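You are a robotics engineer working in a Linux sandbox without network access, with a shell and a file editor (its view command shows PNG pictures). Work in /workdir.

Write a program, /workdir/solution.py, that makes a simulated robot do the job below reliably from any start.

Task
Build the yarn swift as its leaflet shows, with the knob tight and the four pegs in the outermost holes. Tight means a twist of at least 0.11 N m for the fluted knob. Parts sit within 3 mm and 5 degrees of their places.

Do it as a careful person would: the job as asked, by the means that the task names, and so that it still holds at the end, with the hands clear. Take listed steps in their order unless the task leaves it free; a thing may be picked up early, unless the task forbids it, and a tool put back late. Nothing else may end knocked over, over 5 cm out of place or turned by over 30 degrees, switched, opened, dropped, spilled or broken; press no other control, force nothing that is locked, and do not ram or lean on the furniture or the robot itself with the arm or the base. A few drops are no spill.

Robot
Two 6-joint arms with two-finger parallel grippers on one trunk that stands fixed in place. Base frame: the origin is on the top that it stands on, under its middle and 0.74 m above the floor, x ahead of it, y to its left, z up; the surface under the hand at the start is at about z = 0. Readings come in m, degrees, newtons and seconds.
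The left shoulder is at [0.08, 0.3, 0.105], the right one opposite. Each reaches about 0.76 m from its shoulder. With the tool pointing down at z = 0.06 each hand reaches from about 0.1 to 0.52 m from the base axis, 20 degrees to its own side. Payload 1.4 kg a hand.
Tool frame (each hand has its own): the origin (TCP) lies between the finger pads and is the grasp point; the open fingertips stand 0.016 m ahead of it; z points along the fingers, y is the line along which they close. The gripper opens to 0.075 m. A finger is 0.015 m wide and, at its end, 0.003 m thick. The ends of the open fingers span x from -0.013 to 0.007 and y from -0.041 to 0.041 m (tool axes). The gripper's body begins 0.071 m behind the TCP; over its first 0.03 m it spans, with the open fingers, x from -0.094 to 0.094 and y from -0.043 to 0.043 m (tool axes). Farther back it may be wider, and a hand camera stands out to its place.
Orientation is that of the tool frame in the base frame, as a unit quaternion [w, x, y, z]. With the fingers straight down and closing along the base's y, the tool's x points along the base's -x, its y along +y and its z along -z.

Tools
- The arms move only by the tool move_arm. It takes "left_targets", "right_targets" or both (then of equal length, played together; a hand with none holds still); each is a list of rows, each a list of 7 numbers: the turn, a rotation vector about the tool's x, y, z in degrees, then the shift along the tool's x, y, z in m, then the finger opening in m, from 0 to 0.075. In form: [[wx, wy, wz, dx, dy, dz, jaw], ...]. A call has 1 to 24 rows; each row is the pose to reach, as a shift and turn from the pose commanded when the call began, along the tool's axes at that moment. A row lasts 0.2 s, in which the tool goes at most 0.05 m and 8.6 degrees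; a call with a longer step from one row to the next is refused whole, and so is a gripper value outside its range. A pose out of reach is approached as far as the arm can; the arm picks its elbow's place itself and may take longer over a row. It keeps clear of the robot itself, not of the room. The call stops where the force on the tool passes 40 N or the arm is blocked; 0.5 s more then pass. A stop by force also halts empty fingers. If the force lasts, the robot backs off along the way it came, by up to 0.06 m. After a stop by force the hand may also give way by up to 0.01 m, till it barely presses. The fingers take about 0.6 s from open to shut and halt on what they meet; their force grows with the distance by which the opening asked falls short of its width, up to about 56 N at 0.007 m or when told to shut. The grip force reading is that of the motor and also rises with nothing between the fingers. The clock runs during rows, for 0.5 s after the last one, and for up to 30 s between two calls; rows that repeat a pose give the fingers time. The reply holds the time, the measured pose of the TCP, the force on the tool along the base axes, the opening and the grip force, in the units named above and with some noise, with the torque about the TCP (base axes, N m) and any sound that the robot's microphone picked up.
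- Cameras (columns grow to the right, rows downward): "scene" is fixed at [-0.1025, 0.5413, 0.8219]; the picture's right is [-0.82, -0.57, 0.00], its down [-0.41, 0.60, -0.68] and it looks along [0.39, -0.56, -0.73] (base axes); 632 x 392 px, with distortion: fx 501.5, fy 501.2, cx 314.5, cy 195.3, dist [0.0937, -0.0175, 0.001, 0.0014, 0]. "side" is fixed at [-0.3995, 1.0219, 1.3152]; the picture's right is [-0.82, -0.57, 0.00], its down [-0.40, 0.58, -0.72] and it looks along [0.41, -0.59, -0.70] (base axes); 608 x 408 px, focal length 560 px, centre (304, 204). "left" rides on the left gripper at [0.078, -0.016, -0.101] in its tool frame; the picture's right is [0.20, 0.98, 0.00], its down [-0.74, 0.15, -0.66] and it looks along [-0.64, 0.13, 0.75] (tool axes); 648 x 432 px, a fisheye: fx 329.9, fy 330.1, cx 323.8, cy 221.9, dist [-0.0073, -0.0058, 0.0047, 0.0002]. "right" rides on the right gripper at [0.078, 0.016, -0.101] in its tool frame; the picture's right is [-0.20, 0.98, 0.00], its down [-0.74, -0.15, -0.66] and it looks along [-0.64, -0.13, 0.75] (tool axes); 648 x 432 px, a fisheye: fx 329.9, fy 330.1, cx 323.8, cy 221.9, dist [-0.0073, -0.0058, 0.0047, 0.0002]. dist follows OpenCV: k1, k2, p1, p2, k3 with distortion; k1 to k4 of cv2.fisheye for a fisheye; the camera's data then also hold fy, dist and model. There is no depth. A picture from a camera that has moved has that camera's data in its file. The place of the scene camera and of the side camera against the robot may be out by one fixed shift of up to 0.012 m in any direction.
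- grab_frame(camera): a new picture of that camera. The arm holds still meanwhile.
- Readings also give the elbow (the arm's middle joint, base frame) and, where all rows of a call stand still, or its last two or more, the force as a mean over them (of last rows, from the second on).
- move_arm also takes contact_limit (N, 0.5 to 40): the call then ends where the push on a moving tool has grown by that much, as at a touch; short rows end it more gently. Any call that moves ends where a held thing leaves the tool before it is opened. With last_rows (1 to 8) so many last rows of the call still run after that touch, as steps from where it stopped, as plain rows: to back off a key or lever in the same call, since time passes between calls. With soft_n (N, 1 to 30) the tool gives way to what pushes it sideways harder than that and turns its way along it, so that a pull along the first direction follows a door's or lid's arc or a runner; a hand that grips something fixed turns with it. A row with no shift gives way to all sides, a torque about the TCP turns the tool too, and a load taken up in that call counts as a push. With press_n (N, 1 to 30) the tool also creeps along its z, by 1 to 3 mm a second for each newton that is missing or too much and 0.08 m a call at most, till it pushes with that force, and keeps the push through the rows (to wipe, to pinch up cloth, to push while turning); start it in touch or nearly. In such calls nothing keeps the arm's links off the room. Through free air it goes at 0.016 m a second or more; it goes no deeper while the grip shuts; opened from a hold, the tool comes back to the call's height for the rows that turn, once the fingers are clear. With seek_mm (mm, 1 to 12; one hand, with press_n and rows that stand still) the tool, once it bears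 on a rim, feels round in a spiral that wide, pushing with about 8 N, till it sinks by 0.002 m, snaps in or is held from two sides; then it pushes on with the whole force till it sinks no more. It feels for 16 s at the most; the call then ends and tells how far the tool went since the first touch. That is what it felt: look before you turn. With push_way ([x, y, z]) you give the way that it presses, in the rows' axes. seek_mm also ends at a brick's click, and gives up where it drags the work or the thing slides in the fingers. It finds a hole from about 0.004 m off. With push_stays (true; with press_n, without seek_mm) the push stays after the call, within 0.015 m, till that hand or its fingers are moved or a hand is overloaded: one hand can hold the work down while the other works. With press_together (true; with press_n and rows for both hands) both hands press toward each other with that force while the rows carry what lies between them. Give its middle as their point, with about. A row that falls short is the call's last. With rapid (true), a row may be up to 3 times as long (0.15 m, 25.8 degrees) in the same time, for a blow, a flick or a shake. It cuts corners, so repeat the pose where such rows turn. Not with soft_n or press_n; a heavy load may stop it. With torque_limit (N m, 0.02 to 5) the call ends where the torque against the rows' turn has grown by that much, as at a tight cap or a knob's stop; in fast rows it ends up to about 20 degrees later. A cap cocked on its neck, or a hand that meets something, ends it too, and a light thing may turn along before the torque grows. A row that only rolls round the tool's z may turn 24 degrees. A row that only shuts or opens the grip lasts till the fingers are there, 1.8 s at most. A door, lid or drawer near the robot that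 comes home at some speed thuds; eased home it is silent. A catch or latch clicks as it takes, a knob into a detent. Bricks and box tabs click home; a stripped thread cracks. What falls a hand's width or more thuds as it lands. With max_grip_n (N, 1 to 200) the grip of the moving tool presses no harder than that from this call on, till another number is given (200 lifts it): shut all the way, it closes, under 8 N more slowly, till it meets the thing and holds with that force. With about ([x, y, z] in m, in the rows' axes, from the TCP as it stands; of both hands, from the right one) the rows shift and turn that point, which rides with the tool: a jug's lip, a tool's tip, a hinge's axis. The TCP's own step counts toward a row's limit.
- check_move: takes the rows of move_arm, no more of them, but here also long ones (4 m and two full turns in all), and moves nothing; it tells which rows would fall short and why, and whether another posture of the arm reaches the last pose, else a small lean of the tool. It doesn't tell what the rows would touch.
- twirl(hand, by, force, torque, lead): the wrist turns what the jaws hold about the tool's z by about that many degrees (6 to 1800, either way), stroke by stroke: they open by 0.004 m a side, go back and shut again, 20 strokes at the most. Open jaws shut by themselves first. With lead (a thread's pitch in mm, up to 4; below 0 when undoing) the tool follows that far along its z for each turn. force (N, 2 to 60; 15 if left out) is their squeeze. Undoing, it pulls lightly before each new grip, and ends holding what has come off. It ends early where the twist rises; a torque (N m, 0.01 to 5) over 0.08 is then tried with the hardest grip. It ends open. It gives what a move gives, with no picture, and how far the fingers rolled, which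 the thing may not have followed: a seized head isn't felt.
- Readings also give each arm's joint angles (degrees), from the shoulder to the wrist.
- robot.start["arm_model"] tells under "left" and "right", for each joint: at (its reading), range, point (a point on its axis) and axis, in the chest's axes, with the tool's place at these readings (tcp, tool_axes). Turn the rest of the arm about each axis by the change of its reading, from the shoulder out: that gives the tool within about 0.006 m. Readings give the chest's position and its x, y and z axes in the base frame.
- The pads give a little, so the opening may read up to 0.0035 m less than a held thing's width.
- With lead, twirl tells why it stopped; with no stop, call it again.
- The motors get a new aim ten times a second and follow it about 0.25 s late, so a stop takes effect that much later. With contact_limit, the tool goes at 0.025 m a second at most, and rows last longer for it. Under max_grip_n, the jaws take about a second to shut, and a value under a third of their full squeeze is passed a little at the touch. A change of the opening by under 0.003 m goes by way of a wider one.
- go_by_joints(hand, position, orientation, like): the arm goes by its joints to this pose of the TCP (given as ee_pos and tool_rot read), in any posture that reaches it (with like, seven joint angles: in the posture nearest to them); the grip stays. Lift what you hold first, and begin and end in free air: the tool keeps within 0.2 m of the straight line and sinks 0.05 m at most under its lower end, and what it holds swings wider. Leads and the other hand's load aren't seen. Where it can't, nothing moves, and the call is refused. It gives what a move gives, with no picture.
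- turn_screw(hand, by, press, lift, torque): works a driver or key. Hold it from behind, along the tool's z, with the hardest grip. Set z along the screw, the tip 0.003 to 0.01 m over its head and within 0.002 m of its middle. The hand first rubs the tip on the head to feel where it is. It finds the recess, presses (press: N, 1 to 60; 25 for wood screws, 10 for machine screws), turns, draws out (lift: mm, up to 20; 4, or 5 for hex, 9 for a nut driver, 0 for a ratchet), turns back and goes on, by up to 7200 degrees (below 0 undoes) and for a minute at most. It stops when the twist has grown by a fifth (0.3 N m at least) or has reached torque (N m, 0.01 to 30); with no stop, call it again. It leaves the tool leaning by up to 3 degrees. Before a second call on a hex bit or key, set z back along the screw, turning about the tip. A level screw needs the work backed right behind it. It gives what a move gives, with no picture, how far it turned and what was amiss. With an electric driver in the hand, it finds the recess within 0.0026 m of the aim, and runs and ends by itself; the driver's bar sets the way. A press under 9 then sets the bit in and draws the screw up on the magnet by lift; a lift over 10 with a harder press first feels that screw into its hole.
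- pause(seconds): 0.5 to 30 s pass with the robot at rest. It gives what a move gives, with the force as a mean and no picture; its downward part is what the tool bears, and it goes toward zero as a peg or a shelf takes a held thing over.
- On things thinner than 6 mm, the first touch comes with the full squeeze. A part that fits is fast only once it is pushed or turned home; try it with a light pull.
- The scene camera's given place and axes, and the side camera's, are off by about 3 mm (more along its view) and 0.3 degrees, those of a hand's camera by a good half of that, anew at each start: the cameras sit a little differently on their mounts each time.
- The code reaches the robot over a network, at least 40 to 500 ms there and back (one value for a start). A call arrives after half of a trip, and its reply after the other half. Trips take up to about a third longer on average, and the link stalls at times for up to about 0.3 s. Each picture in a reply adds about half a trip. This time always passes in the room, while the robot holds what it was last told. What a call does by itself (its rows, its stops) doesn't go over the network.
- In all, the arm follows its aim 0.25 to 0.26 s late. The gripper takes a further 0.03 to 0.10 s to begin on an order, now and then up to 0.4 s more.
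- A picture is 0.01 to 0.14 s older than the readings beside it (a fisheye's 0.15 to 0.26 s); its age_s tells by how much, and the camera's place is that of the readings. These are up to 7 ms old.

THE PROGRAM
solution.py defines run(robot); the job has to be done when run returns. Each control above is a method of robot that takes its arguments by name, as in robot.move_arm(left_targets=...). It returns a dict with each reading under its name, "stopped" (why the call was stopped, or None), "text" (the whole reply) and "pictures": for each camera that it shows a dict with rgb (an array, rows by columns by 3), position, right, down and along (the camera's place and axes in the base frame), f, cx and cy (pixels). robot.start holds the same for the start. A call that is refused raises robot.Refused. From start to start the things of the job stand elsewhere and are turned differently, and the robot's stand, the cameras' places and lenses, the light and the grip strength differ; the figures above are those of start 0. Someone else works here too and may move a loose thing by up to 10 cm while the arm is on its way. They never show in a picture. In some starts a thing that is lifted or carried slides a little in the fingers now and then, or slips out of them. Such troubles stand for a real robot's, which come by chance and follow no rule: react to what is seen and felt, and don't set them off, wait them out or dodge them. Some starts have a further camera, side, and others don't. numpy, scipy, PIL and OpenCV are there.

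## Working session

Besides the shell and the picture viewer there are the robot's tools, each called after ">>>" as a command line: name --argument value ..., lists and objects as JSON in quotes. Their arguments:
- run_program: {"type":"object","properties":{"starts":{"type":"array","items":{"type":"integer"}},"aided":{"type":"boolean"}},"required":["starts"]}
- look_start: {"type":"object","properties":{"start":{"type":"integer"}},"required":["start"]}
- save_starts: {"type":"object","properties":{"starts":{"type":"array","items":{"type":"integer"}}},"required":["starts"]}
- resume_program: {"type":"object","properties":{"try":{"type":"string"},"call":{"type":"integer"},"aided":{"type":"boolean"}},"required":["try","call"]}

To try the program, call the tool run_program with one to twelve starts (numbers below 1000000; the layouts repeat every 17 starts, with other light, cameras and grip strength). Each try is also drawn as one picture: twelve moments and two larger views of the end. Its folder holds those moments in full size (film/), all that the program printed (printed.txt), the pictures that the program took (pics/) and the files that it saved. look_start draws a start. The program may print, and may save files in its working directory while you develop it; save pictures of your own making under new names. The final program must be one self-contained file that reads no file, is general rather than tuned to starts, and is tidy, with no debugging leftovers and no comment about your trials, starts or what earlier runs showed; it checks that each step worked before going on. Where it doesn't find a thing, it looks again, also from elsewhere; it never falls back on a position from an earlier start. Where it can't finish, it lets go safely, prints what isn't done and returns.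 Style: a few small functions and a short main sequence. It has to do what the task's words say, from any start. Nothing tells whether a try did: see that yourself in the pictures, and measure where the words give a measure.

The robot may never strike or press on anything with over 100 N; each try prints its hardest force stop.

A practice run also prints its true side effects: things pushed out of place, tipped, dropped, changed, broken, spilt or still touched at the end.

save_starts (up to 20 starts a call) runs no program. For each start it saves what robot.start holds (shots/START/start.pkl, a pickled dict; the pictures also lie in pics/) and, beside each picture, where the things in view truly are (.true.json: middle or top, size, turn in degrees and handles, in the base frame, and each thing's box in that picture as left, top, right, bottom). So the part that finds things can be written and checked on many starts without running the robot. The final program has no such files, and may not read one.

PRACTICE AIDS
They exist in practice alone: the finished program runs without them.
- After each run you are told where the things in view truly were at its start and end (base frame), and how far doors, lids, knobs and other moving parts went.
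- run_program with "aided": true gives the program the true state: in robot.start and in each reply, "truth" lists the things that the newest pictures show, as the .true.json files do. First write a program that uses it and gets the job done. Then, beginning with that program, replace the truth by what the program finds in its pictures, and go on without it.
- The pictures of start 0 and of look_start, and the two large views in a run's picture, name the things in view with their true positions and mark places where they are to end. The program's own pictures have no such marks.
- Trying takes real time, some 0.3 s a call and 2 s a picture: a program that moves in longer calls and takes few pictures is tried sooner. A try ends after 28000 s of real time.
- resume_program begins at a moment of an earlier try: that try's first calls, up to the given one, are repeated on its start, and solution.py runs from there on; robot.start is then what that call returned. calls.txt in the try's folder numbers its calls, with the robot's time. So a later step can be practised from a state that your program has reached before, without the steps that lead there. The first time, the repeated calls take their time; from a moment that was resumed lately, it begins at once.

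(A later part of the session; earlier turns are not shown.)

```bash
cd /workdir/dev; cat src/40_search.py
```

```text
# ---------------------------------------------------------------- the table from above

CELL = 0.004
GRID_CORNER = np.array([-0.14, -0.9])
GRID = np.stack(np.mgrid[:235, :450], -1) * CELL + GRID_CORNER


def unexplained(view, parts):
    """Where the picture shows something else than the gripper and these parts."""
    camera, covered = view.recall(), np.zeros(view.clear.shape, np.uint8)
    for part in parts:
        seen = inv(camera) @ part.pose
        for solid in part.solids:
            points = apply(seen, solid.outline(origin(inv(seen))))
            if points[:, Z].min() > -0.05:
                cv2.fillPoly(covered, [np.int32(view.pixels(points))], 1)
    return view.clear * (1 - cv2.dilate(covered, np.ones((5, 5))))


def from_above(view, image, height):
    """The image laid out on the grid at a height, and the camera's distance from each cell."""
    points = apply(inv(view.recall()) @ shift(z=height), np.dstack([GRID, 0 * GRID[..., 0]]))
    return sample(image, view.pixels(points)), norm(points, axis=2)


def footprint(solid, yaw, widening):
    """A mask of the grid cells that a solid covers."""
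    size = int((solid.half.max() + widening) / CELL) + 1
    cells = np.dstack([*np.mgrid[-size:size + 1, -size:size + 1] * CELL, np.zeros((2 * size + 1,) * 2)])
    return np.float32(solid.distance(apply(turn(Z, -yaw), cells) * [1, 1, 0] + solid.middle) < widening)


def likely_places(part, heading, views, known, count=8):
    """The poses on the table, headed about this way, where the pictures have the part's colour in its shape."""
    solid = next(solid for solid in part.solids if solid.colour)
    total = np.zeros(GRID.shape[:2] + (3,), np.float32)
    for view in views:
        layers = np.dstack([likeness(solid.colour, view.tones), likeness("table", view.tones), view.clear])
        laid, distance = from_above(view, layers * unexplained(view, known)[..., None], solid.middle[Z])
        total += laid / distance[..., None] ** 3
    colour, table, _ = np.moveaxis(total / (total[..., 2:] + 0.5), -1, 0)
    yaws, scores = heading + (np.arange(-90, 90, 3) if part.is_long else np.zeros(1)), []
    for yaw in yaws:
        inside, around = footprint(solid, yaw, 0), footprint(solid, yaw, 0.02)
        around -= np.pad(inside, (len(around) - len(inside)) // 2)
        scores.append(cv2.filter2D(colour, -1, inside / inside.sum())
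                      + cv2.filter2D(table - colour, -1, 0.5 * around / around.sum()))
    best, places = np.max(scores, 0), []
    for _ in range(count):
        cell = np.unravel_index(np.argmax(best), best.shape)
        if best[cell] < 0.55:
            break
        places.append(shift(*GRID[cell]) @ turn(Z, yaws[np.argmax([score[cell] for score in scores])]))
        offsets = apply(inv(places[-1]), np.dstack([GRID, 0 * best]))
        best[(abs(offsets[..., :2]) < np.clip(solid.half[:2] * 0.5, 0.025, None)).all(-1)] = 0
    return places


def distance_map(mask):
    """The distance of each grid cell from a mask; below zero inside it."""
    outside, inside = (cv2.distanceTransform(np.uint8(cells), cv2.DIST_L2, 5) for cells in (mask == 0, mask))
    return np.clip((outside - inside) * CELL, -1, 1)


def at_cells(grid_map, points):
    cell = np.clip(np.int32((points[..., :2] - GRID_CORNER) / CELL + 0.5), 0, np.array(GRID.shape[:2]) - 1)
    return grid_map[cell[..., X], cell[..., Y]]


def opened(mask, size):
    return cv2.morphologyEx(np.uint8(mask), cv2.MORPH_OPEN, np.ones((size, size))) > 0


def closed(mask, size):
    disc = cv2.getStructuringElement(cv2.MORPH_ELLIPSE, (size, size))
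    return cv2.morphologyEx(np.uint8(mask), cv2.MORPH_CLOSE, disc) > 0


class Room:
    """All that is not part of the kit: walls, low things, and leaflets that stand leaning back."""

    LEVELS = (0.0, 0.06, 0.12)
    LEAN = np.radians(24)

    def __init__(self, views, parts, middle):
        free, seen = np.zeros((3,) + GRID.shape[:2], bool), np.zeros(GRID.shape[:2], bool)
        for view in views:
            shown = unexplained(view, parts)
            table = opened((likeness("table", view.tones) > 0.5) & ~view.glare, 3)
            layers = np.dstack([shown * table, cv2.erode(shown, np.ones((5, 5)))])
            for k, height in enumerate(self.LEVELS):
                laid, distance = from_above(view, layers, height)
                laid = (laid > 0.5) & (distance < 0.9)[..., None]
                free[k:] |= laid[..., 0]
                seen |= laid[..., 1] & (k == 0)
        on_table, beyond = self.extent(opened(free[0], 7))
        by_the_robot = (GRID[..., X] < 0.13) & (abs(GRID[..., Y]) < 0.43)
        things = ~free & seen & on_table & ~by_the_robot
        self.walls, self.tall = distance_map(beyond), distance_map(closed(opened(things[2], 7), 25))
        self.low = [distance_map(opened(level & (self.tall > CELL), size)) for level, size in zip(things, (3, 7))]
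        nearest = (self.tall < 0) & (norm(GRID - middle[:2], axis=2) < at_cells(self.tall, middle) + 0.02)
        back = (GRID[nearest] - middle[:2]).sum(0)
        self.back = np.r_[back / (norm(back) + 1e-9), 0]

    @staticmethod
    def extent(table):
        """The table's area, and what lies beyond it on the sides where the robot does not stand."""
        hull = cv2.convexHull(cv2.findNonZero(np.uint8(table)))
        corners, beyond = GRID[hull[:, 0, 1], hull[:, 0, 0]], np.zeros(table.shape, bool)
        for normal in ring(1, 180)[:, :2]:
            if normal[X] > -0.2:
                beyond |= GRID @ normal > (corners @ normal).max()
        return cv2.fillConvexPoly(np.uint8(0 * table), hull, 1) > 0, beyond

    def distance(self, points):
        upright = points - points[..., Z:] * np.tan(self.LEAN) * self.back
        nearest = np.maximum(at_cells(self.tall, points), at_cells(self.tall, upright) * np.cos(self.LEAN))
        for outline, top in zip(self.low, self.LEVELS[1:]):
            nearest = np.minimum(nearest, np.maximum(at_cells(outline, points), points[..., Z] - top))
        return np.minimum(nearest, at_cells(self.walls, points))


class World:
    """The robot and the parts, as far as they are known."""

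    LYING = spread(10, 10, 0.2, 0.1, 0.1, 3)

    def __init__(self, start):
        self.belief = Belief()
        self.table = Frame(self.belief, None)
        self.arms = [Arm(self.table, name, start) for name in ("left", "right")]
        kinds = ["foot", "lower arm", "upper arm", "block", "spacer", "washer", "knob"] + 4 * ["peg"]
        self.parts = [Part(self.belief, kind) for kind in kinds]
        self.foot, self.lower, self.upper, self.block, self.spacer, self.washer, self.knob = self.parts[:7]
        self.pegs = self.parts[7:]
        for peg, x in zip(self.pegs, BLOCK_HOLES):
            peg.reset(self.block, shift(x, 0, 0.009), spread(0.3, 0.3, 0.2, 0.7, 0.7))
        self.room = None

    def known(self):
        return [part for part in self.parts if part.rides_on(self.table)]

    def riders(self, part):
        return [other for other in self.parts if other.rides_on(part)]

    def base_of(self, part):
        """The thing on the table that a part lies in or on, or else the part itself."""
        return part if part.parent is self.table else self.base_of(part.parent)

    def return_to_now(self):
        for arm in self.arms:
            arm.take(arm.latest)

    def map_room(self, views):
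        self.room = Room(views, self.known(), origin(self.foot.pose))
        self.return_to_now()

    def try_place(self, part, pose, views):
        """Fits a part to the pictures, beginning at this pose; gives the share of its outline seen."""
        part.reset(self.table, pose, self.LYING + spread(rz=20 * (part is self.knob)))
        counts = np.zeros(2)
        distances = np.array([norm(origin(view.recall()) - origin(pose)) for view in views])
        for k in np.argsort(distances):
            traces = digest(self.belief, views[k], self.riders(part), self.known())
            counts += (distances.min() / distances[k]) ** 2 * support(of_part(traces, part))
        return counts[0] / (counts[1] + 5)

    def find(self, part, views):
        """Looks for a part on the table in these pictures; tells whether it is there. A long part may seem
        to fit with its holes one place off, so it is also tried shifted along."""
        def try_all(poses):
            for pose in poses:
                if max(trials, key=itemgetter(0))[0] < 0.85:
                    self.belief.restore(without)
                    trials.append((self.try_place(part, pose, views), part.pose, self.belief.save()))
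            return max(trials, key=itemgetter(0))

        last_place = laid_flat(part.pose)
        trials = [(0.55, last_place, self.belief.save())]
        part.reset(None, last_place, spread())
        without = self.belief.save()
        best = try_all(likely_places(part, heading_of(last_place), views, self.known()) + [last_place])
        if part.is_long:
            best = try_all(best[1] @ shift(np.array([0.04, -0.04, 0.08, -0.08, 0.02, -0.02, 0.12, -0.12])))
        self.debug = [trial[0] for trial in trials[1:]]
        self.belief.restore(best[2])
        self.return_to_now()
        return best is not trials[0]

    def second_guess(self, part, view, steps, deviation, margin=0.15):
        """If a part fits a picture badly, moves it by the step, in its parent's axes, that fits clearly better.
        Tells whether it did."""
        view.recall()
        saved, best, in_view = self.belief.save(), (-1,), 0
        for k, step in enumerate([np.eye(4), *steps]):
            self.belief.restore(saved)
            part.offset = step @ part.offset
            part.jostle(deviation * (k > 0))
            guess = self.belief.save()
            agreeing, expected = support(fit_outlines(self.belief, view, self.riders(part), self.known(), 10), 15)
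            in_view = in_view or expected
            score = agreeing / max(expected, 0.8 * in_view, 1) + margin * (k == 0) - 0.001 * k
            best = max(best, (score, k, guess), key=itemgetter(0))
            if score > 0.92 or not in_view:
                break
        self.debug = best[1], best[0]
        self.belief.restore(best[2])
        return best[1] > 0

    def tell_arms_apart(self, views):
        """The middle hole of the lower arm lies deep, in its notch; that of the upper arm lies on top."""
        def votes():
            count, holes = 0, (self.lower.shapes[1], self.upper.shapes[1])
            for view in views:
                view.recall()
                saved = self.belief.save()
                traces = fit_outlines(self.belief, view, [self.lower, self.upper], self.known(), 4)
                count += sum(trace.agrees().sum() for trace in traces if trace.shape in holes)
                self.belief.restore(saved)
            return count

        def swap():
            self.lower, self.upper = self.upper, self.lower
            self.lower.become("lower arm")
            self.upper.become("upper arm")

        first = votes()
        swap()
        second = votes()
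        self.debug = first, second
        if second < first:
            swap()
        self.return_to_now()
```

```bash
cd /workdir/dev; cat src/50_plan.py
```

```text
# ---------------------------------------------------------------- free space and paths

FINGER_BALLS = np.array([[0, 1, 9, 6], [-3, 3, -2, 9], [-8, 6, -17, 13], [-8, 10, -38, 16],
                         [-30, 10, -36, 16], [-10, 12, -60, 18], [-42, 12, -58, 18]]) / 1000
HAND_BALLS = np.array([[x, y, -74, 24] for x in (-10, -44, -74) for y in (-22, 22)]
                      + [[-44, 0, -112, 40], [-44, 0, -160, 45], [35, 0, -112, 22]]) / 1000
LINK_BALLS = {1: np.array([[0, 0, z, 42] for z in (80, 140, 200, 264)]) / 1000,
              2: np.array([[x, 0, 60, 45] for x in (60, 120, 180, 245)]) / 1000,
              3: np.array([[40, 0, -20, 45], [66, 0, -74, 45]]) / 1000}
TRUNK = [drum(None, 0.06, 0, 0.045), drum(None, 0.03, 0, 1)]
ARM_BASE = [Solid(None, 0.075, 0.22, 0.034, 0.06, 0.005), drum(None, 0.07, 0, 0.1), drum(None, 0.055, 0, 0.15)]
FEASIBLE, ROOMY, AMPLE = 0.003, 0.02, 0.025
METRES_PER_DEGREE = 0.002


def balls_of(part):
    """Balls that fill a part, as rows of centre and radius."""
    if part.kind == "peg":
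        return np.array([[0, 0, z, 0.008] for z in np.linspace(0.008, 0.115, 7)])
    _, width, height = part.solids[0].half
    if part.is_long:
        return np.array([[x, y, height, height] for x in np.linspace(-0.21, 0.21, 22) for y in (-0.007, 0.007)])
    return np.array([[x, y, 0.01, 0.01] for radius in np.arange(width - 0.01, 0, -0.03)
                     for x, y, _ in ring(radius, 4 + int(radius / 0.004))])


def moved(poses, balls):
    centres = apply(poses, balls[:, :3])
    return np.concatenate([centres, np.broadcast_to(balls[:, 3:], centres.shape[:-1] + (1,))], -1)


def robot_balls(arm, tools, jaw):
    """The balls of the hand and those of the other links, for these poses of the tool."""
    fingers = FINGER_BALLS + [0, jaw / 2, 0, 0]
    hand = np.vstack([fingers, fingers * [1, -1, 1, 1], HAND_BALLS, [*origin(arm.mount), 0.028]])
    links = link_poses(arm.readings_at(tools) + arm.errors())
    return moved(tools, hand), np.concatenate([moved(arm.base.pose @ links[k], balls)
                                               for k, balls in LINK_BALLS.items()], -2)


def gaps(these, those):
    """The least distance between two sets of balls."""
    squares = ((these[..., :, None, :3] - those[..., None, :, :3]) ** 2).sum(-1)
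    return (np.sqrt(squares) - these[..., :, None, 3] - those[..., None, :, 3]).min((-1, -2))


class Space:
    """What one arm has to keep clear of: all that rises above the floor, but for the skipped parts."""

    def __init__(self, world, arm, skip=(), floor=-1.0):
        self.arm, self.room, self.floor = arm, world.room, floor
        solids = [(shift(), solid) for solid in TRUNK]
        solids += [(laid_flat(each.base.pose), solid) for each in world.arms for solid in ARM_BASE]
        solids += [(part.pose, solid) for part in world.known() for solid in part.solids
                   if not any(part.rides_on(other) for other in skip)]
        self.solids = []
        for pose, solid in solids:
            middle, half = apply(pose, [solid.middle])[0], abs(pose[:3, :3]) @ solid.half
            if middle[Z] + half[Z] > floor:
                self.solids.append((inv(pose), solid, middle - half, middle + half))
        other = next(other for other in world.arms if other is not arm)
        self.other = np.vstack(robot_balls(other, tool_at(other, other.park), 0.06))

    def clearance(self, balls):
        """The least distance of each set of balls from all obstacles, up to what is ample."""
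        flat = balls.reshape(-1, 4)
        centres, radii = flat[:, :3], flat[:, 3]
        nearest = self.room.distance(centres) if self.room else np.ones(len(flat))
        if self.floor < 0:
            nearest = np.minimum(nearest, centres[:, Z])
        reach, height = radii + AMPLE, centres[:, Z] - radii - AMPLE
        for seen, solid, low, high in self.solids:
            near = np.flatnonzero(height < high[Z])
            near = near[(abs(centres[near, :2] - (low + high)[:2] / 2) < (high - low)[:2] / 2 + reach[near, None]).all(1)]
            nearest[near] = np.minimum(nearest[near], solid.distance(apply(seen, centres[near])))
        low, high = self.other[:, :3].min(0) - 0.045, self.other[:, :3].max(0) + 0.045
        near = np.flatnonzero(((centres > low - reach[:, None]) & (centres < high + reach[:, None])).all(1))
        nearest[near] = np.minimum(nearest[near], gaps(flat[near, None] * [1, 1, 1, 0], self.other))
        return np.minimum((nearest - radii).reshape(balls.shape[:-1]).min(-1), AMPLE)

    def margin(self, tools, jaw, load=None):
        """How far these tool poses are from a joint's limit or from touching something.
        The load is given as balls."""
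        joints = self.arm.readings_at(tools)
        spare = np.nan_to_num(np.minimum(joints - JOINT_LOW, JOINT_HIGH - joints).min(-1), nan=-60)
        margin = (spare - 1) * METRES_PER_DEGREE
        reached = spare > -5
        hand, links = robot_balls(self.arm, tools[reached], jaw)
        own = gaps(hand[:, -1:], links[:, :3])
        if load is not None:
            load = np.broadcast_to(load, tools.shape[:-2] + load.shape[-2:])[reached]
            hand, own = np.concatenate([hand, load], 1), np.minimum(own, gaps(load, links[:, :4]))
        free = np.minimum(self.clearance(np.concatenate([hand, links[:, 2:]], 1)), own)
        margin[reached] = np.minimum(margin[reached], free)
        return margin


def posture_of(arm, tool):
    """Bearing, distance and height of the tool from the shoulder, and its heading, tilt and lean."""
    x, y, _ = origin(tool) - origin(arm.stand)
    heading, pitch, lean = Rotation.from_matrix((tool @ DOWN)[:3, :3]).as_euler("ZYX", degrees=True)
    bearing = angle_of(y, x)
    return np.array([bearing, np.hypot(x, y), origin(tool)[Z], wrap(heading - bearing), -pitch, lean])


def tool_at(arm, postures):
    bearing, distance, height, heading, tilt, lean = np.moveaxis(np.asarray(postures, float), -1, 0)
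    return (shift(*origin(arm.stand)[:2]) @ turn(Z, bearing) @ shift(distance, 0, height)
            @ turn(Z, heading) @ turn(Y, -tilt) @ turn(X, lean) @ DOWN)


POSTURE_METRES = np.array([0.006, 1, 1, 0.003, 0.003, 0.003])


def between(corners, count):
    """Postures along the straight pieces from corner to corner."""
    share = np.arange(1, count + 1)[:, None] / count
    pieces = corners[..., :-1, None, :] * (1 - share) + corners[..., 1:, None, :] * share
    return pieces.reshape(corners.shape[:-2] + (-1, 6))


class Passage:
    """The search for a free path between two poses: a tree grows from each end till the two meet."""

    def __init__(self, space, start, goal, jaw, load):
        self.space, self.jaw, self.load = space, jaw, load
        self.ends = np.array([posture_of(space.arm, start), posture_of(space.arm, goal)])
        self.at_ends, self.random = self.margin(self.ends), np.random.default_rng(0)

    def margin(self, postures):
        tools = tool_at(self.space.arm, postures)
        return self.space.margin(tools, self.jaw, None if self.load is None else moved(tools, self.load))

    def advance(self, starts, goals, wanted, longest=9.0):
        """How far each straight piece keeps the wanted margin, as a share. Near a cramped end less is wanted."""
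        lengths = norm((goals - starts) * POSTURE_METRES, axis=1)
        counts = np.int32(lengths / 0.012) + 1
        piece, step = np.nonzero(np.arange(counts.max()) < np.minimum(counts, longest / 0.012)[:, None])
        shares = (step + 1) / counts[piece]
        postures = starts[piece] + shares[:, None] * (goals - starts)[piece]
        from_ends = norm((postures[:, None] - self.ends) * POSTURE_METRES, axis=2)
        blocked = self.margin(postures) < np.minimum((self.at_ends - 0.002 + 0.1 * from_ends).min(1), wanted)
        reached = np.minimum(longest / 0.012 // 1 / counts, 1)
        np.minimum.at(reached, piece[blocked], (step / counts[piece])[blocked])
        return reached

    def grow(self, tree, aims, wanted, longest):
        """Extends a tree, a list of paths from its end, toward the aims. Gives the new paths."""
        tips = np.array([path[-1] for path in tree])
        nearest = norm((aims[:, None] - tips) * POSTURE_METRES, axis=2).argmin(1)
        shares = self.advance(tips[nearest], aims, wanted, longest)
        paths = [tree[k] + [aim + (1 - share) * (tips[k] - aim)] for k, aim, share in zip(nearest, aims, shares)]
        tree += [path for path, share in zip(paths, shares) if share > 0]
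        return paths, shares

    def search(self, wanted, rounds):
        trees = [[[end]] for end in self.ends]
        low = [self.ends[:, 0].min() - 40, 0.1, 0.05, -120, -10, -20]
        high = [self.ends[:, 0].max() + 40, 0.55, 0.34, 120, 45, 20]
        for k in range(rounds):
            own = self.ends[k % 2]
            aims = own + (self.random.uniform(low, high, (40, 6)) - own) * self.random.random((40, 6)) ** 0.5
            paths, _ = self.grow(trees[k % 2], aims, wanted, 0.15)
            others, shares = self.grow(trees[1 - k % 2], np.array([path[-1] for path in paths]), wanted, 0.6)
            found = [np.array(path + other[-2::-1]) for path, other, share in zip(paths, others, shares) if share == 1]
            if found:
                return min(found, key=length_of)[::1 - 2 * (k % 2)]

    def shorten(self, corners, wanted):
        for _ in range(5):
            path = np.vstack([corners[:1], between(corners, 4)])
            first, last = np.sort(self.random.integers(len(path), size=(2, 30)), 0)
            free = self.advance(path[first], path[last], wanted) == 1
            kept = np.arange(len(path)) % 4 == 0
            cuts = [np.vstack([path[:i][kept[:i]], path[[i, j]], path[j + 1:][kept[j + 1:]]])
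                    for i, j in zip(first[free], last[free])]
            corners = min([corners] + cuts, key=lambda cut: length_of(cut) + 0.01 * len(cut))
        return corners


def length_of(corners):
    return norm(np.diff(corners, axis=0) * POSTURE_METRES, axis=1).sum()


def plan_path(space, start, goal, jaw, load=None):
    """The corners of a free path and its margin, as roomy as one is found; None if there is none."""
    passage = Passage(space, start, goal, jaw, load)
    if passage.advance(passage.ends[:1], passage.ends[1:], ROOMY) == 1:
        return passage.ends[1:], ROOMY
    for wanted, rounds in ((ROOMY, 20), (0.013, 40), (0.007, 160)):
        corners = passage.search(wanted, rounds)
        if corners is not None:
            return passage.shorten(corners, wanted)[1:], wanted
    return None


# ---------------------------------------------------------------- grips and routes

class Handling:
    """How a kind of part is held: the grips on it, best first, and the turns that leave it the same."""

    def __init__(self, width, height, opening, lift, offsets=(0.0,), tilts=(10, 20, 0, 30), step=15):
        self.width, self.opening, self.lift = width, opening, lift
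        self.grips = np.array([shift(x, 0, height) @ turn(Y, -tilt) @ DOWN for x in offsets for tilt in tilts])
        self.dislike = 0.001 * np.add.outer(2 * np.arange(len(offsets)), np.arange(len(tilts))).ravel()
        self.turns = turn(Z, np.arange(0, 360, step))

    def fits(self, width):
        return -0.005 < width - self.width < 0.0025


BAR = Handling(BAR_WIDTH, 0.018, 0.06, 0.05, (0.032, -0.034, -0.048), (10, 0, 20, -10, 30, -20), 180)
HANDLING = {"lower arm": BAR, "upper arm": BAR,
            "foot": Handling(0.01, 0.074, 0.04, 0.04),
            "spacer": Handling(0.0476, 0.018, 0.074, 0.05),
            "washer": Handling(0.0372, 0.0175, 0.064, 0.05),
            "knob": Handling(0.036, 0.02, 0.062, 0.05),
            "peg": Handling(0.0208, 0.115, 0.042, 0.035, tilts=(20, 15, 25, 10, 30))}
BAR_ANYWHERE = Handling(BAR_WIDTH, 0.018, 0.06, 0.05, (0.06, -0.06, 0.1, -0.1, 0.15, -0.15), step=180)
BOLT_END = Handling(0.008, 0.095, 0.04, 0.03, tilts=(10, 0, 20))
TIGHT_KNOB = Handling(0.036, 0.0975, 0.062, 0.04, tilts=(10, 0, 20))
STACK = {"spacer": 0.026, "lower arm": 0.048, "upper arm": 0.048, "washer": 0.068, "knob": 0.085}


class Seat:
    """A place for a part: its pose in a parent, and how high above it the part begins to slide in."""

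    def __init__(self, parent, offset, entry):
        self.parent, self.offset, self.entry = parent, offset, entry
        self.hover = max(entry + 0.016, 0.032)

    @property
    def pose(self):
        return self.parent.pose @ self.offset

    def moved(self, step):
        return Seat(self.parent, self.offset @ step, self.entry)


def seat_of(part):
    return Seat(part.parent, part.offset, HANDLING[part.kind].lift - 0.016)


def table_seat(world, pose):
    return Seat(world.table, pose, 0.024)


def bolt_seat(world, part, heading=0.0):
    """The place of a part on the bolt. The upper arm lies across the lower one."""
    height = STACK[part.kind]
    if part is world.upper:
        return Seat(world.lower, turn(Z, 90), BOLT_TOP - height)
    return Seat(world.foot, shift(z=height) @ turn(Z, heading - heading_of(world.foot.pose)), BOLT_TOP - height)


def hole_seats(world, places):
    return [Seat(bar, shift(x, 0, 0.005), 0.015) for bar in (world.lower, world.upper) for x in places]


def pegs_to_do(world):
    """The pegs that are not yet in an outermost hole, and the holes that are left."""
    holes = hole_seats(world, BAR_HOLES[:2])
    inside = np.array([[norm(origin(peg.pose - hole.pose)) < 0.005 for hole in holes] for peg in world.pegs])
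    return list(compress(world.pegs, ~inside.any(1))), list(compress(holes, ~inside.any(0)))


def rate(world, arm, part, seats, loaded, grips):
    """Margins for taking a part from seats or, if loaded, for putting it there; by seat, grip and turn."""
    handling, bulky = HANDLING[part.kind], part.kind != "peg"
    poses = np.array([seat.pose for seat in seats])[:, None, None] @ handling.turns
    skip = [part, world.foot] if bulky and seats[0].parent.rides_on(world.foot) else [part]
    space, margin = Space(world, arm, skip, floor=origin(poses)[..., Z].min() + 0.003), ROOMY
    for rise in (seats[0].hover, 0):
        tools = shift(z=rise) @ poses @ grips[:, None]
        load = moved(shift(z=rise) @ poses, balls_of(part)) if bulky and (loaded or rise) else None
        margin = np.minimum(margin, space.margin(tools, handling.opening, load))
    return margin - 0.001 * (np.nan_to_num(arm.readings_at(tools)[..., 5]) / 90) ** 2


def rate_both(world, part, seats, loaded):
    """The margins with the best turn, by arm, seat and grip."""
    grips = HANDLING[part.kind].grips
    return np.array([rate(world, arm, part, seats, loaded, grips).max(2) for arm in world.arms])


def swing_of(arm, tools):
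    """The heading of the tool, counted on as the arm has to turn it."""
    x, y, _ = np.moveaxis(origin(tools) - origin(arm.stand), -1, 0)
    return angle_of(y, x) + wrap(angle_of(-tools[..., X, Y], tools[..., Y, Y]) - angle_of(y, x))


class Moves:
    """All ways to take a part to some seats, laid out by arm, seat, grip, turn in taking and turn in putting."""

    def __init__(self, world, part, seats):
        self.world, self.part, self.seats, self.handling = world, part, seats, HANDLING[part.kind]
        self.arms = [arm for arm in world.arms if part.parent is arm.tool]
        if self.arms:
            self.grips, self.turns, self.least = inv(part.offset)[None], np.eye(4)[None], 0
            self.taking = np.full((1, 1, 1, 1, 1), ROOMY)
        else:
            self.arms, self.grips, self.turns, self.least = world.arms, self.handling.grips, self.handling.turns, FEASIBLE
            self.taking = self.rate([seat_of(part)], False)[..., None]
        self.putting = self.rate(seats, True)[:, :, :, None]
        starts = part.pose @ self.turns @ self.grips[:, None]
        self.ends = np.array([seat.pose for seat in seats])[:, None, None] @ self.handling.turns @ self.grips[:, None]
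        self.swing = np.array([swing_of(arm, self.ends)[:, :, None] - swing_of(arm, starts)[..., None]
                               for arm in self.arms])
        self.margin = np.minimum(self.taking, self.putting)
        if self.handling is BAR:
            self.margin = np.minimum(self.margin, ROOMY * ramp(abs(self.swing), 220, 100))

    def rate(self, seats, loaded):
        return np.array([rate(self.world, arm, self.part, seats, loaded, self.grips) for arm in self.arms])

    def roominess(self):
        """The best margin. A way with a stop in between is never roomy, least of all for a long part."""
        with_a_stop = min(self.taking.max(), self.putting.max(), 0.002 if self.handling is BAR else 0.006)
        return max(self.margin.max(), with_a_stop)

    def best(self, onward, failures):
        """The roomiest move that has a free path, as arm, grip, seat and turn there. After a failure
        some chance makes for another choice."""
        margin = np.minimum(self.margin, np.reshape(onward, (-1, 1, 1, 1)))
        score = margin + 0.1 * (self.taking + self.putting) - 5e-6 * abs(self.swing)
        score -= self.handling.dislike[:len(self.grips), None, None]
        chances = map(np.random.default_rng(failures).random, score.shape)
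        score += 0.001 * min(failures, 3) * sum(np.meshgrid(*chances, indexing="ij", sparse=True))
        score[margin < self.least] = -1
        for _ in range(4):
            a, s, g, t, u = best = np.unravel_index(np.argmax(score), score.shape)
            grip, seat = self.turns[t] @ self.grips[g], self.seats[s]
            if score[best] > -1 and self.has_path(self.arms[a], grip, shift(z=seat.hover) @ self.ends[s, g, u]):
                return self.arms[a], grip, seat, self.handling.turns[u] @ inv(self.turns[t])
            score[a][abs(self.swing[a] - self.swing[best]) < 45] = -1

    def has_path(self, arm, grip, goal):
        start = shift(z=self.handling.lift * (self.part.parent is not arm.tool)) @ self.part.pose @ grip
        load = moved(inv(grip), balls_of(self.part))
        return plan_path(Space(self.world, arm, [self.part]), start, goal, self.handling.width, load) is not None


def stopovers(world, part):
    """Free places where a part can be put down on the way, to be taken anew or by the other hand."""
    if part.kind == "peg":
        seats = hole_seats(world, BAR_HOLES[2:])
        seats += [Seat(world.block, shift(x, 0, 0.009), 0.015) for x in BLOCK_HOLES]
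        return [seat for seat in seats
                if all(norm(origin(seat.pose) - origin(peg.pose)) > 0.02 for peg in world.pegs if peg is not part)]
    yaws = np.arange(0, 180, 15) if HANDLING[part.kind] is BAR else [0]
    poses = (shift(*np.mgrid[0.2:0.45:0.04, -0.4:0.41:0.04])[:, :, None] @ turn(Z, yaws)).reshape(-1, 4, 4)
    clear = room_for(world, part, poses)
    poses = np.random.default_rng(0).permutation(poses[clear >= min(ROOMY, clear.max())])[:80]
    return [table_seat(world, pose) for pose in poses]


def plan_move(world, part, goals, failures):
    """The next move of a part: to a goal, or else to a stopover."""
    move = goals and Moves(world, part, goals).best(ROOMY, failures)
    if not move and (stops := stopovers(world, part)):
        onward = ROOMY
        if goals:
            putting = rate_both(world, part, goals, True).max(1, keepdims=True)
            onward = np.minimum(rate_both(world, part, stops, False), putting).max((0, 2))
        move = Moves(world, part, stops).best(onward, failures)
    if not move:
        raise Trouble(f"no hand can bring the {part.kind} to its place")
    return move


def slides(start, ends):
    """Poses along the straight ways on the table from one pose to others, by share of the way and by end."""
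    shares = np.linspace(0, 1, 9)[:, None]
    steps = shift(*np.moveaxis(shares[..., None] * origin(ends - start), -1, 0))
    return steps @ start @ turn(Z, shares * wrap(heading_of(ends) - heading_of(start)))


def room_for(world, part, poses):
    """The clearance that a thing, with all that is on it, has in these poses."""
    balls = np.vstack([moved(inv(part.pose) @ rider.pose, balls_of(rider)) for rider in world.riders(part)])
    return Space(world, world.arms[0], [part], floor=0.003).clearance(moved(poses, balls))


def plan_drag(world, part, end):
    """The margin, arm, handling and grip for sliding a bar, or the foot with the arms on it, to a pose."""
    handling = BAR_ANYWHERE if part.is_long else TIGHT_KNOB if world.knob.rides_on(part) else BOLT_END
    way = slides(part.pose, end[None])
    tools = np.vstack([shift(z=handling.lift) @ way[[0, -1]], way])[:, None] @ handling.turns[:, None] @ handling.grips
    margins = np.array([Space(world, arm, [part], floor=0.003).margin(tools, handling.opening).min(0)
                        for arm in world.arms])
    a, t, g = best = np.unravel_index(np.argmax(np.minimum(margins, ROOMY) - handling.dislike), margins.shape)
    margin = min(margins[best], room_for(world, part, way[2:]).min())
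    return margin, world.arms[a], handling, handling.turns[t] @ handling.grips[g]


def ease_of_lifting(world, bar, poses):
    return rate_both(world, bar, [table_seat(world, pose) for pose in poses], False).max((0, 2))


def choose_pull(world, bar):
    """A pose nearby to which a bar can be slid, and from which it is easy to lift."""
    x, y, yaw = np.random.default_rng(0).normal(size=(3, 1000))
    ends = bar.pose @ shift(0.05 * x, 0.04 * y) @ turn(Z, 10 * yaw)
    cost = 0.001 * norm([x, y, yaw], axis=0)
    room = np.minimum(room_for(world, bar, slides(bar.pose, ends)[2::2]).min(0) + 0.006,
                      room_for(world, bar, shift(z=0.035) @ ends))
    tried = np.argsort(cost - np.minimum(room, ROOMY))[:40]
    sliding = np.array([plan_drag(world, bar, end)[0] for end in ends[tried]])
    score = np.minimum(sliding + 0.006, ease_of_lifting(world, bar, ends[tried])) - cost[tried]
    return ends[tried[np.argmax(score)]]


def unease(margins):
    return (1 - np.minimum(margins, ROOMY) / ROOMY) ** 3


def stands_at(world, site):
    """Whether the foot need not be moved for this site. Its heading counts once the lower arm is on it."""
    step = to_twist(inv(world.foot.pose) @ site)
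    return norm(step[:2]) < 0.01 and (abs(step[5]) < 2 or not world.lower.rides_on(world.foot))


def site_unease(world, site):
    """How cramped the steps that are left will be, if the foot has this pose and the lower arm is laid along it."""
    saved, foot, margins = world.belief.save(), world.foot, []
    if not stands_at(world, site):
        margins.append(plan_drag(world, foot, site)[0] if world.lower.rides_on(foot)
                       else Moves(world, foot, [table_seat(world, site)]).roominess())
        if margins[0] < FEASIBLE:
            return np.inf
    foot.offset = site
    for part in (world.lower, world.upper, world.washer, world.knob):
        if not part.rides_on(foot):
            seat = bolt_seat(world, part, heading_of(site))
            margins.append(Moves(world, part, [seat]).roominess())
            part.parent, part.offset = seat.parent, seat.offset
    direct, putting = rate_pegs(world, *pegs_to_do(world))
    margins += list(np.maximum(np.sort(direct, axis=0)[-2:][0], np.minimum(putting, 2 * FEASIBLE)))
    world.belief.restore(saved)
    world.margins = margins
    return unease(np.array(margins)).sum()


def rate_pegs(world, pegs, holes):
    """The margins for taking each peg straight to each hole, and those for each hole as such."""
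    taking = np.hstack([rate_both(world, peg, [seat_of(peg)], False) for peg in pegs])
    putting = rate_both(world, pegs[0], holes, True)
    return np.minimum(taking[:, :, None], putting[:, None]).max((0, 3)), putting.max((0, 2))


def guess_unease(world, sites):
    """A quick measure of how cramped the cross is on these sites, and how far from the shoulders."""
    spin = heading_of(world.lower.offset) * world.lower.rides_on(world.foot)
    sites = sites @ turn(Z, spin)
    cross = np.vstack(moved(shift(z=0.048) @ turn(Z, [0, 90]), balls_of(world.lower)))[::3]
    balls = moved(sites, np.vstack([cross, balls_of(world.foot)[:21]]))
    room = Space(world, world.arms[0], [world.foot], floor=0.003).clearance(balls)
    for part in (world.washer, world.knob):
        if not part.rides_on(world.foot):
            room = np.minimum(room, norm(balls[..., :2] - origin(part.pose)[:2], axis=-1).min(-1) - 0.025)
    points = apply(sites, [[0, 0, 0], [0.2, 0, 0], [-0.2, 0, 0], [0, 0.2, 0], [0, -0.2, 0]])
    reach = np.min([norm(points[..., :2] - origin(arm.stand)[:2], axis=-1) for arm in world.arms], 0)
    return unease(room) + unease([0.45, 0.505, 0.505, 0.505, 0.505] - reach).sum(-1)


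def choose_site(world):
    """The pose of the foot in which the cross fits in and all can be reached. The foot stays where it is
    if that leaves enough room. Held by the knob, it is only turned clockwise."""
    steps, turns = np.mgrid[-10:11, -10:11].reshape(2, -1).T * 0.015, np.arange(-90, 90, 5)
    sites = shift(*steps.T)[:, None] @ laid_flat(world.foot.pose) @ turn(Z, turns)
    way = norm(steps, axis=1)[:, None]
    cost = np.tile(0.15 * (way > 0) + 2 * way + 0.1 * (way > 0.046), len(turns))
    if world.lower.rides_on(world.foot):
        cost = 0.6 * (way + abs(turns) > 0) + 2 * way + 0.002 * abs(turns)
        cost[:, turns > 0] += 100 * world.knob.rides_on(world.foot)
    guess, best = np.tile(guess_unease(world, sites[:, :18]), 2) + cost, (np.inf, world.foot.pose)
    for _ in range(60):
        k, h = np.unravel_index(np.argmin(guess), guess.shape)
        if best[0] < guess[k, h] + 0.05:
            break
        best = min(best, (site_unease(world, sites[k, h]) + cost[k, h], sites[k, h]), key=itemgetter(0))
        guess[np.ix_(norm(steps - steps[k], axis=1) < 0.025, abs(wrap(2 * (turns - turns[h]))) < 15)] += 0.05
        guess[k, h] = np.inf
    world.debug = best[0], _
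    return best[1]


def choose_park(world, arm):
    """A posture out of the way, as far to the arm's own side as there is room."""
    postures = np.array([[arm.side * bearing, 0.17, 0.2, 0, 30, 0] for bearing in range(-30, 61, 5)])
    margins = Space(world, arm).margin(tool_at(arm, postures), 0.06)
    return postures[np.argmax(np.minimum(margins, ROOMY) + 1e-5 * np.arange(len(margins)))]
```

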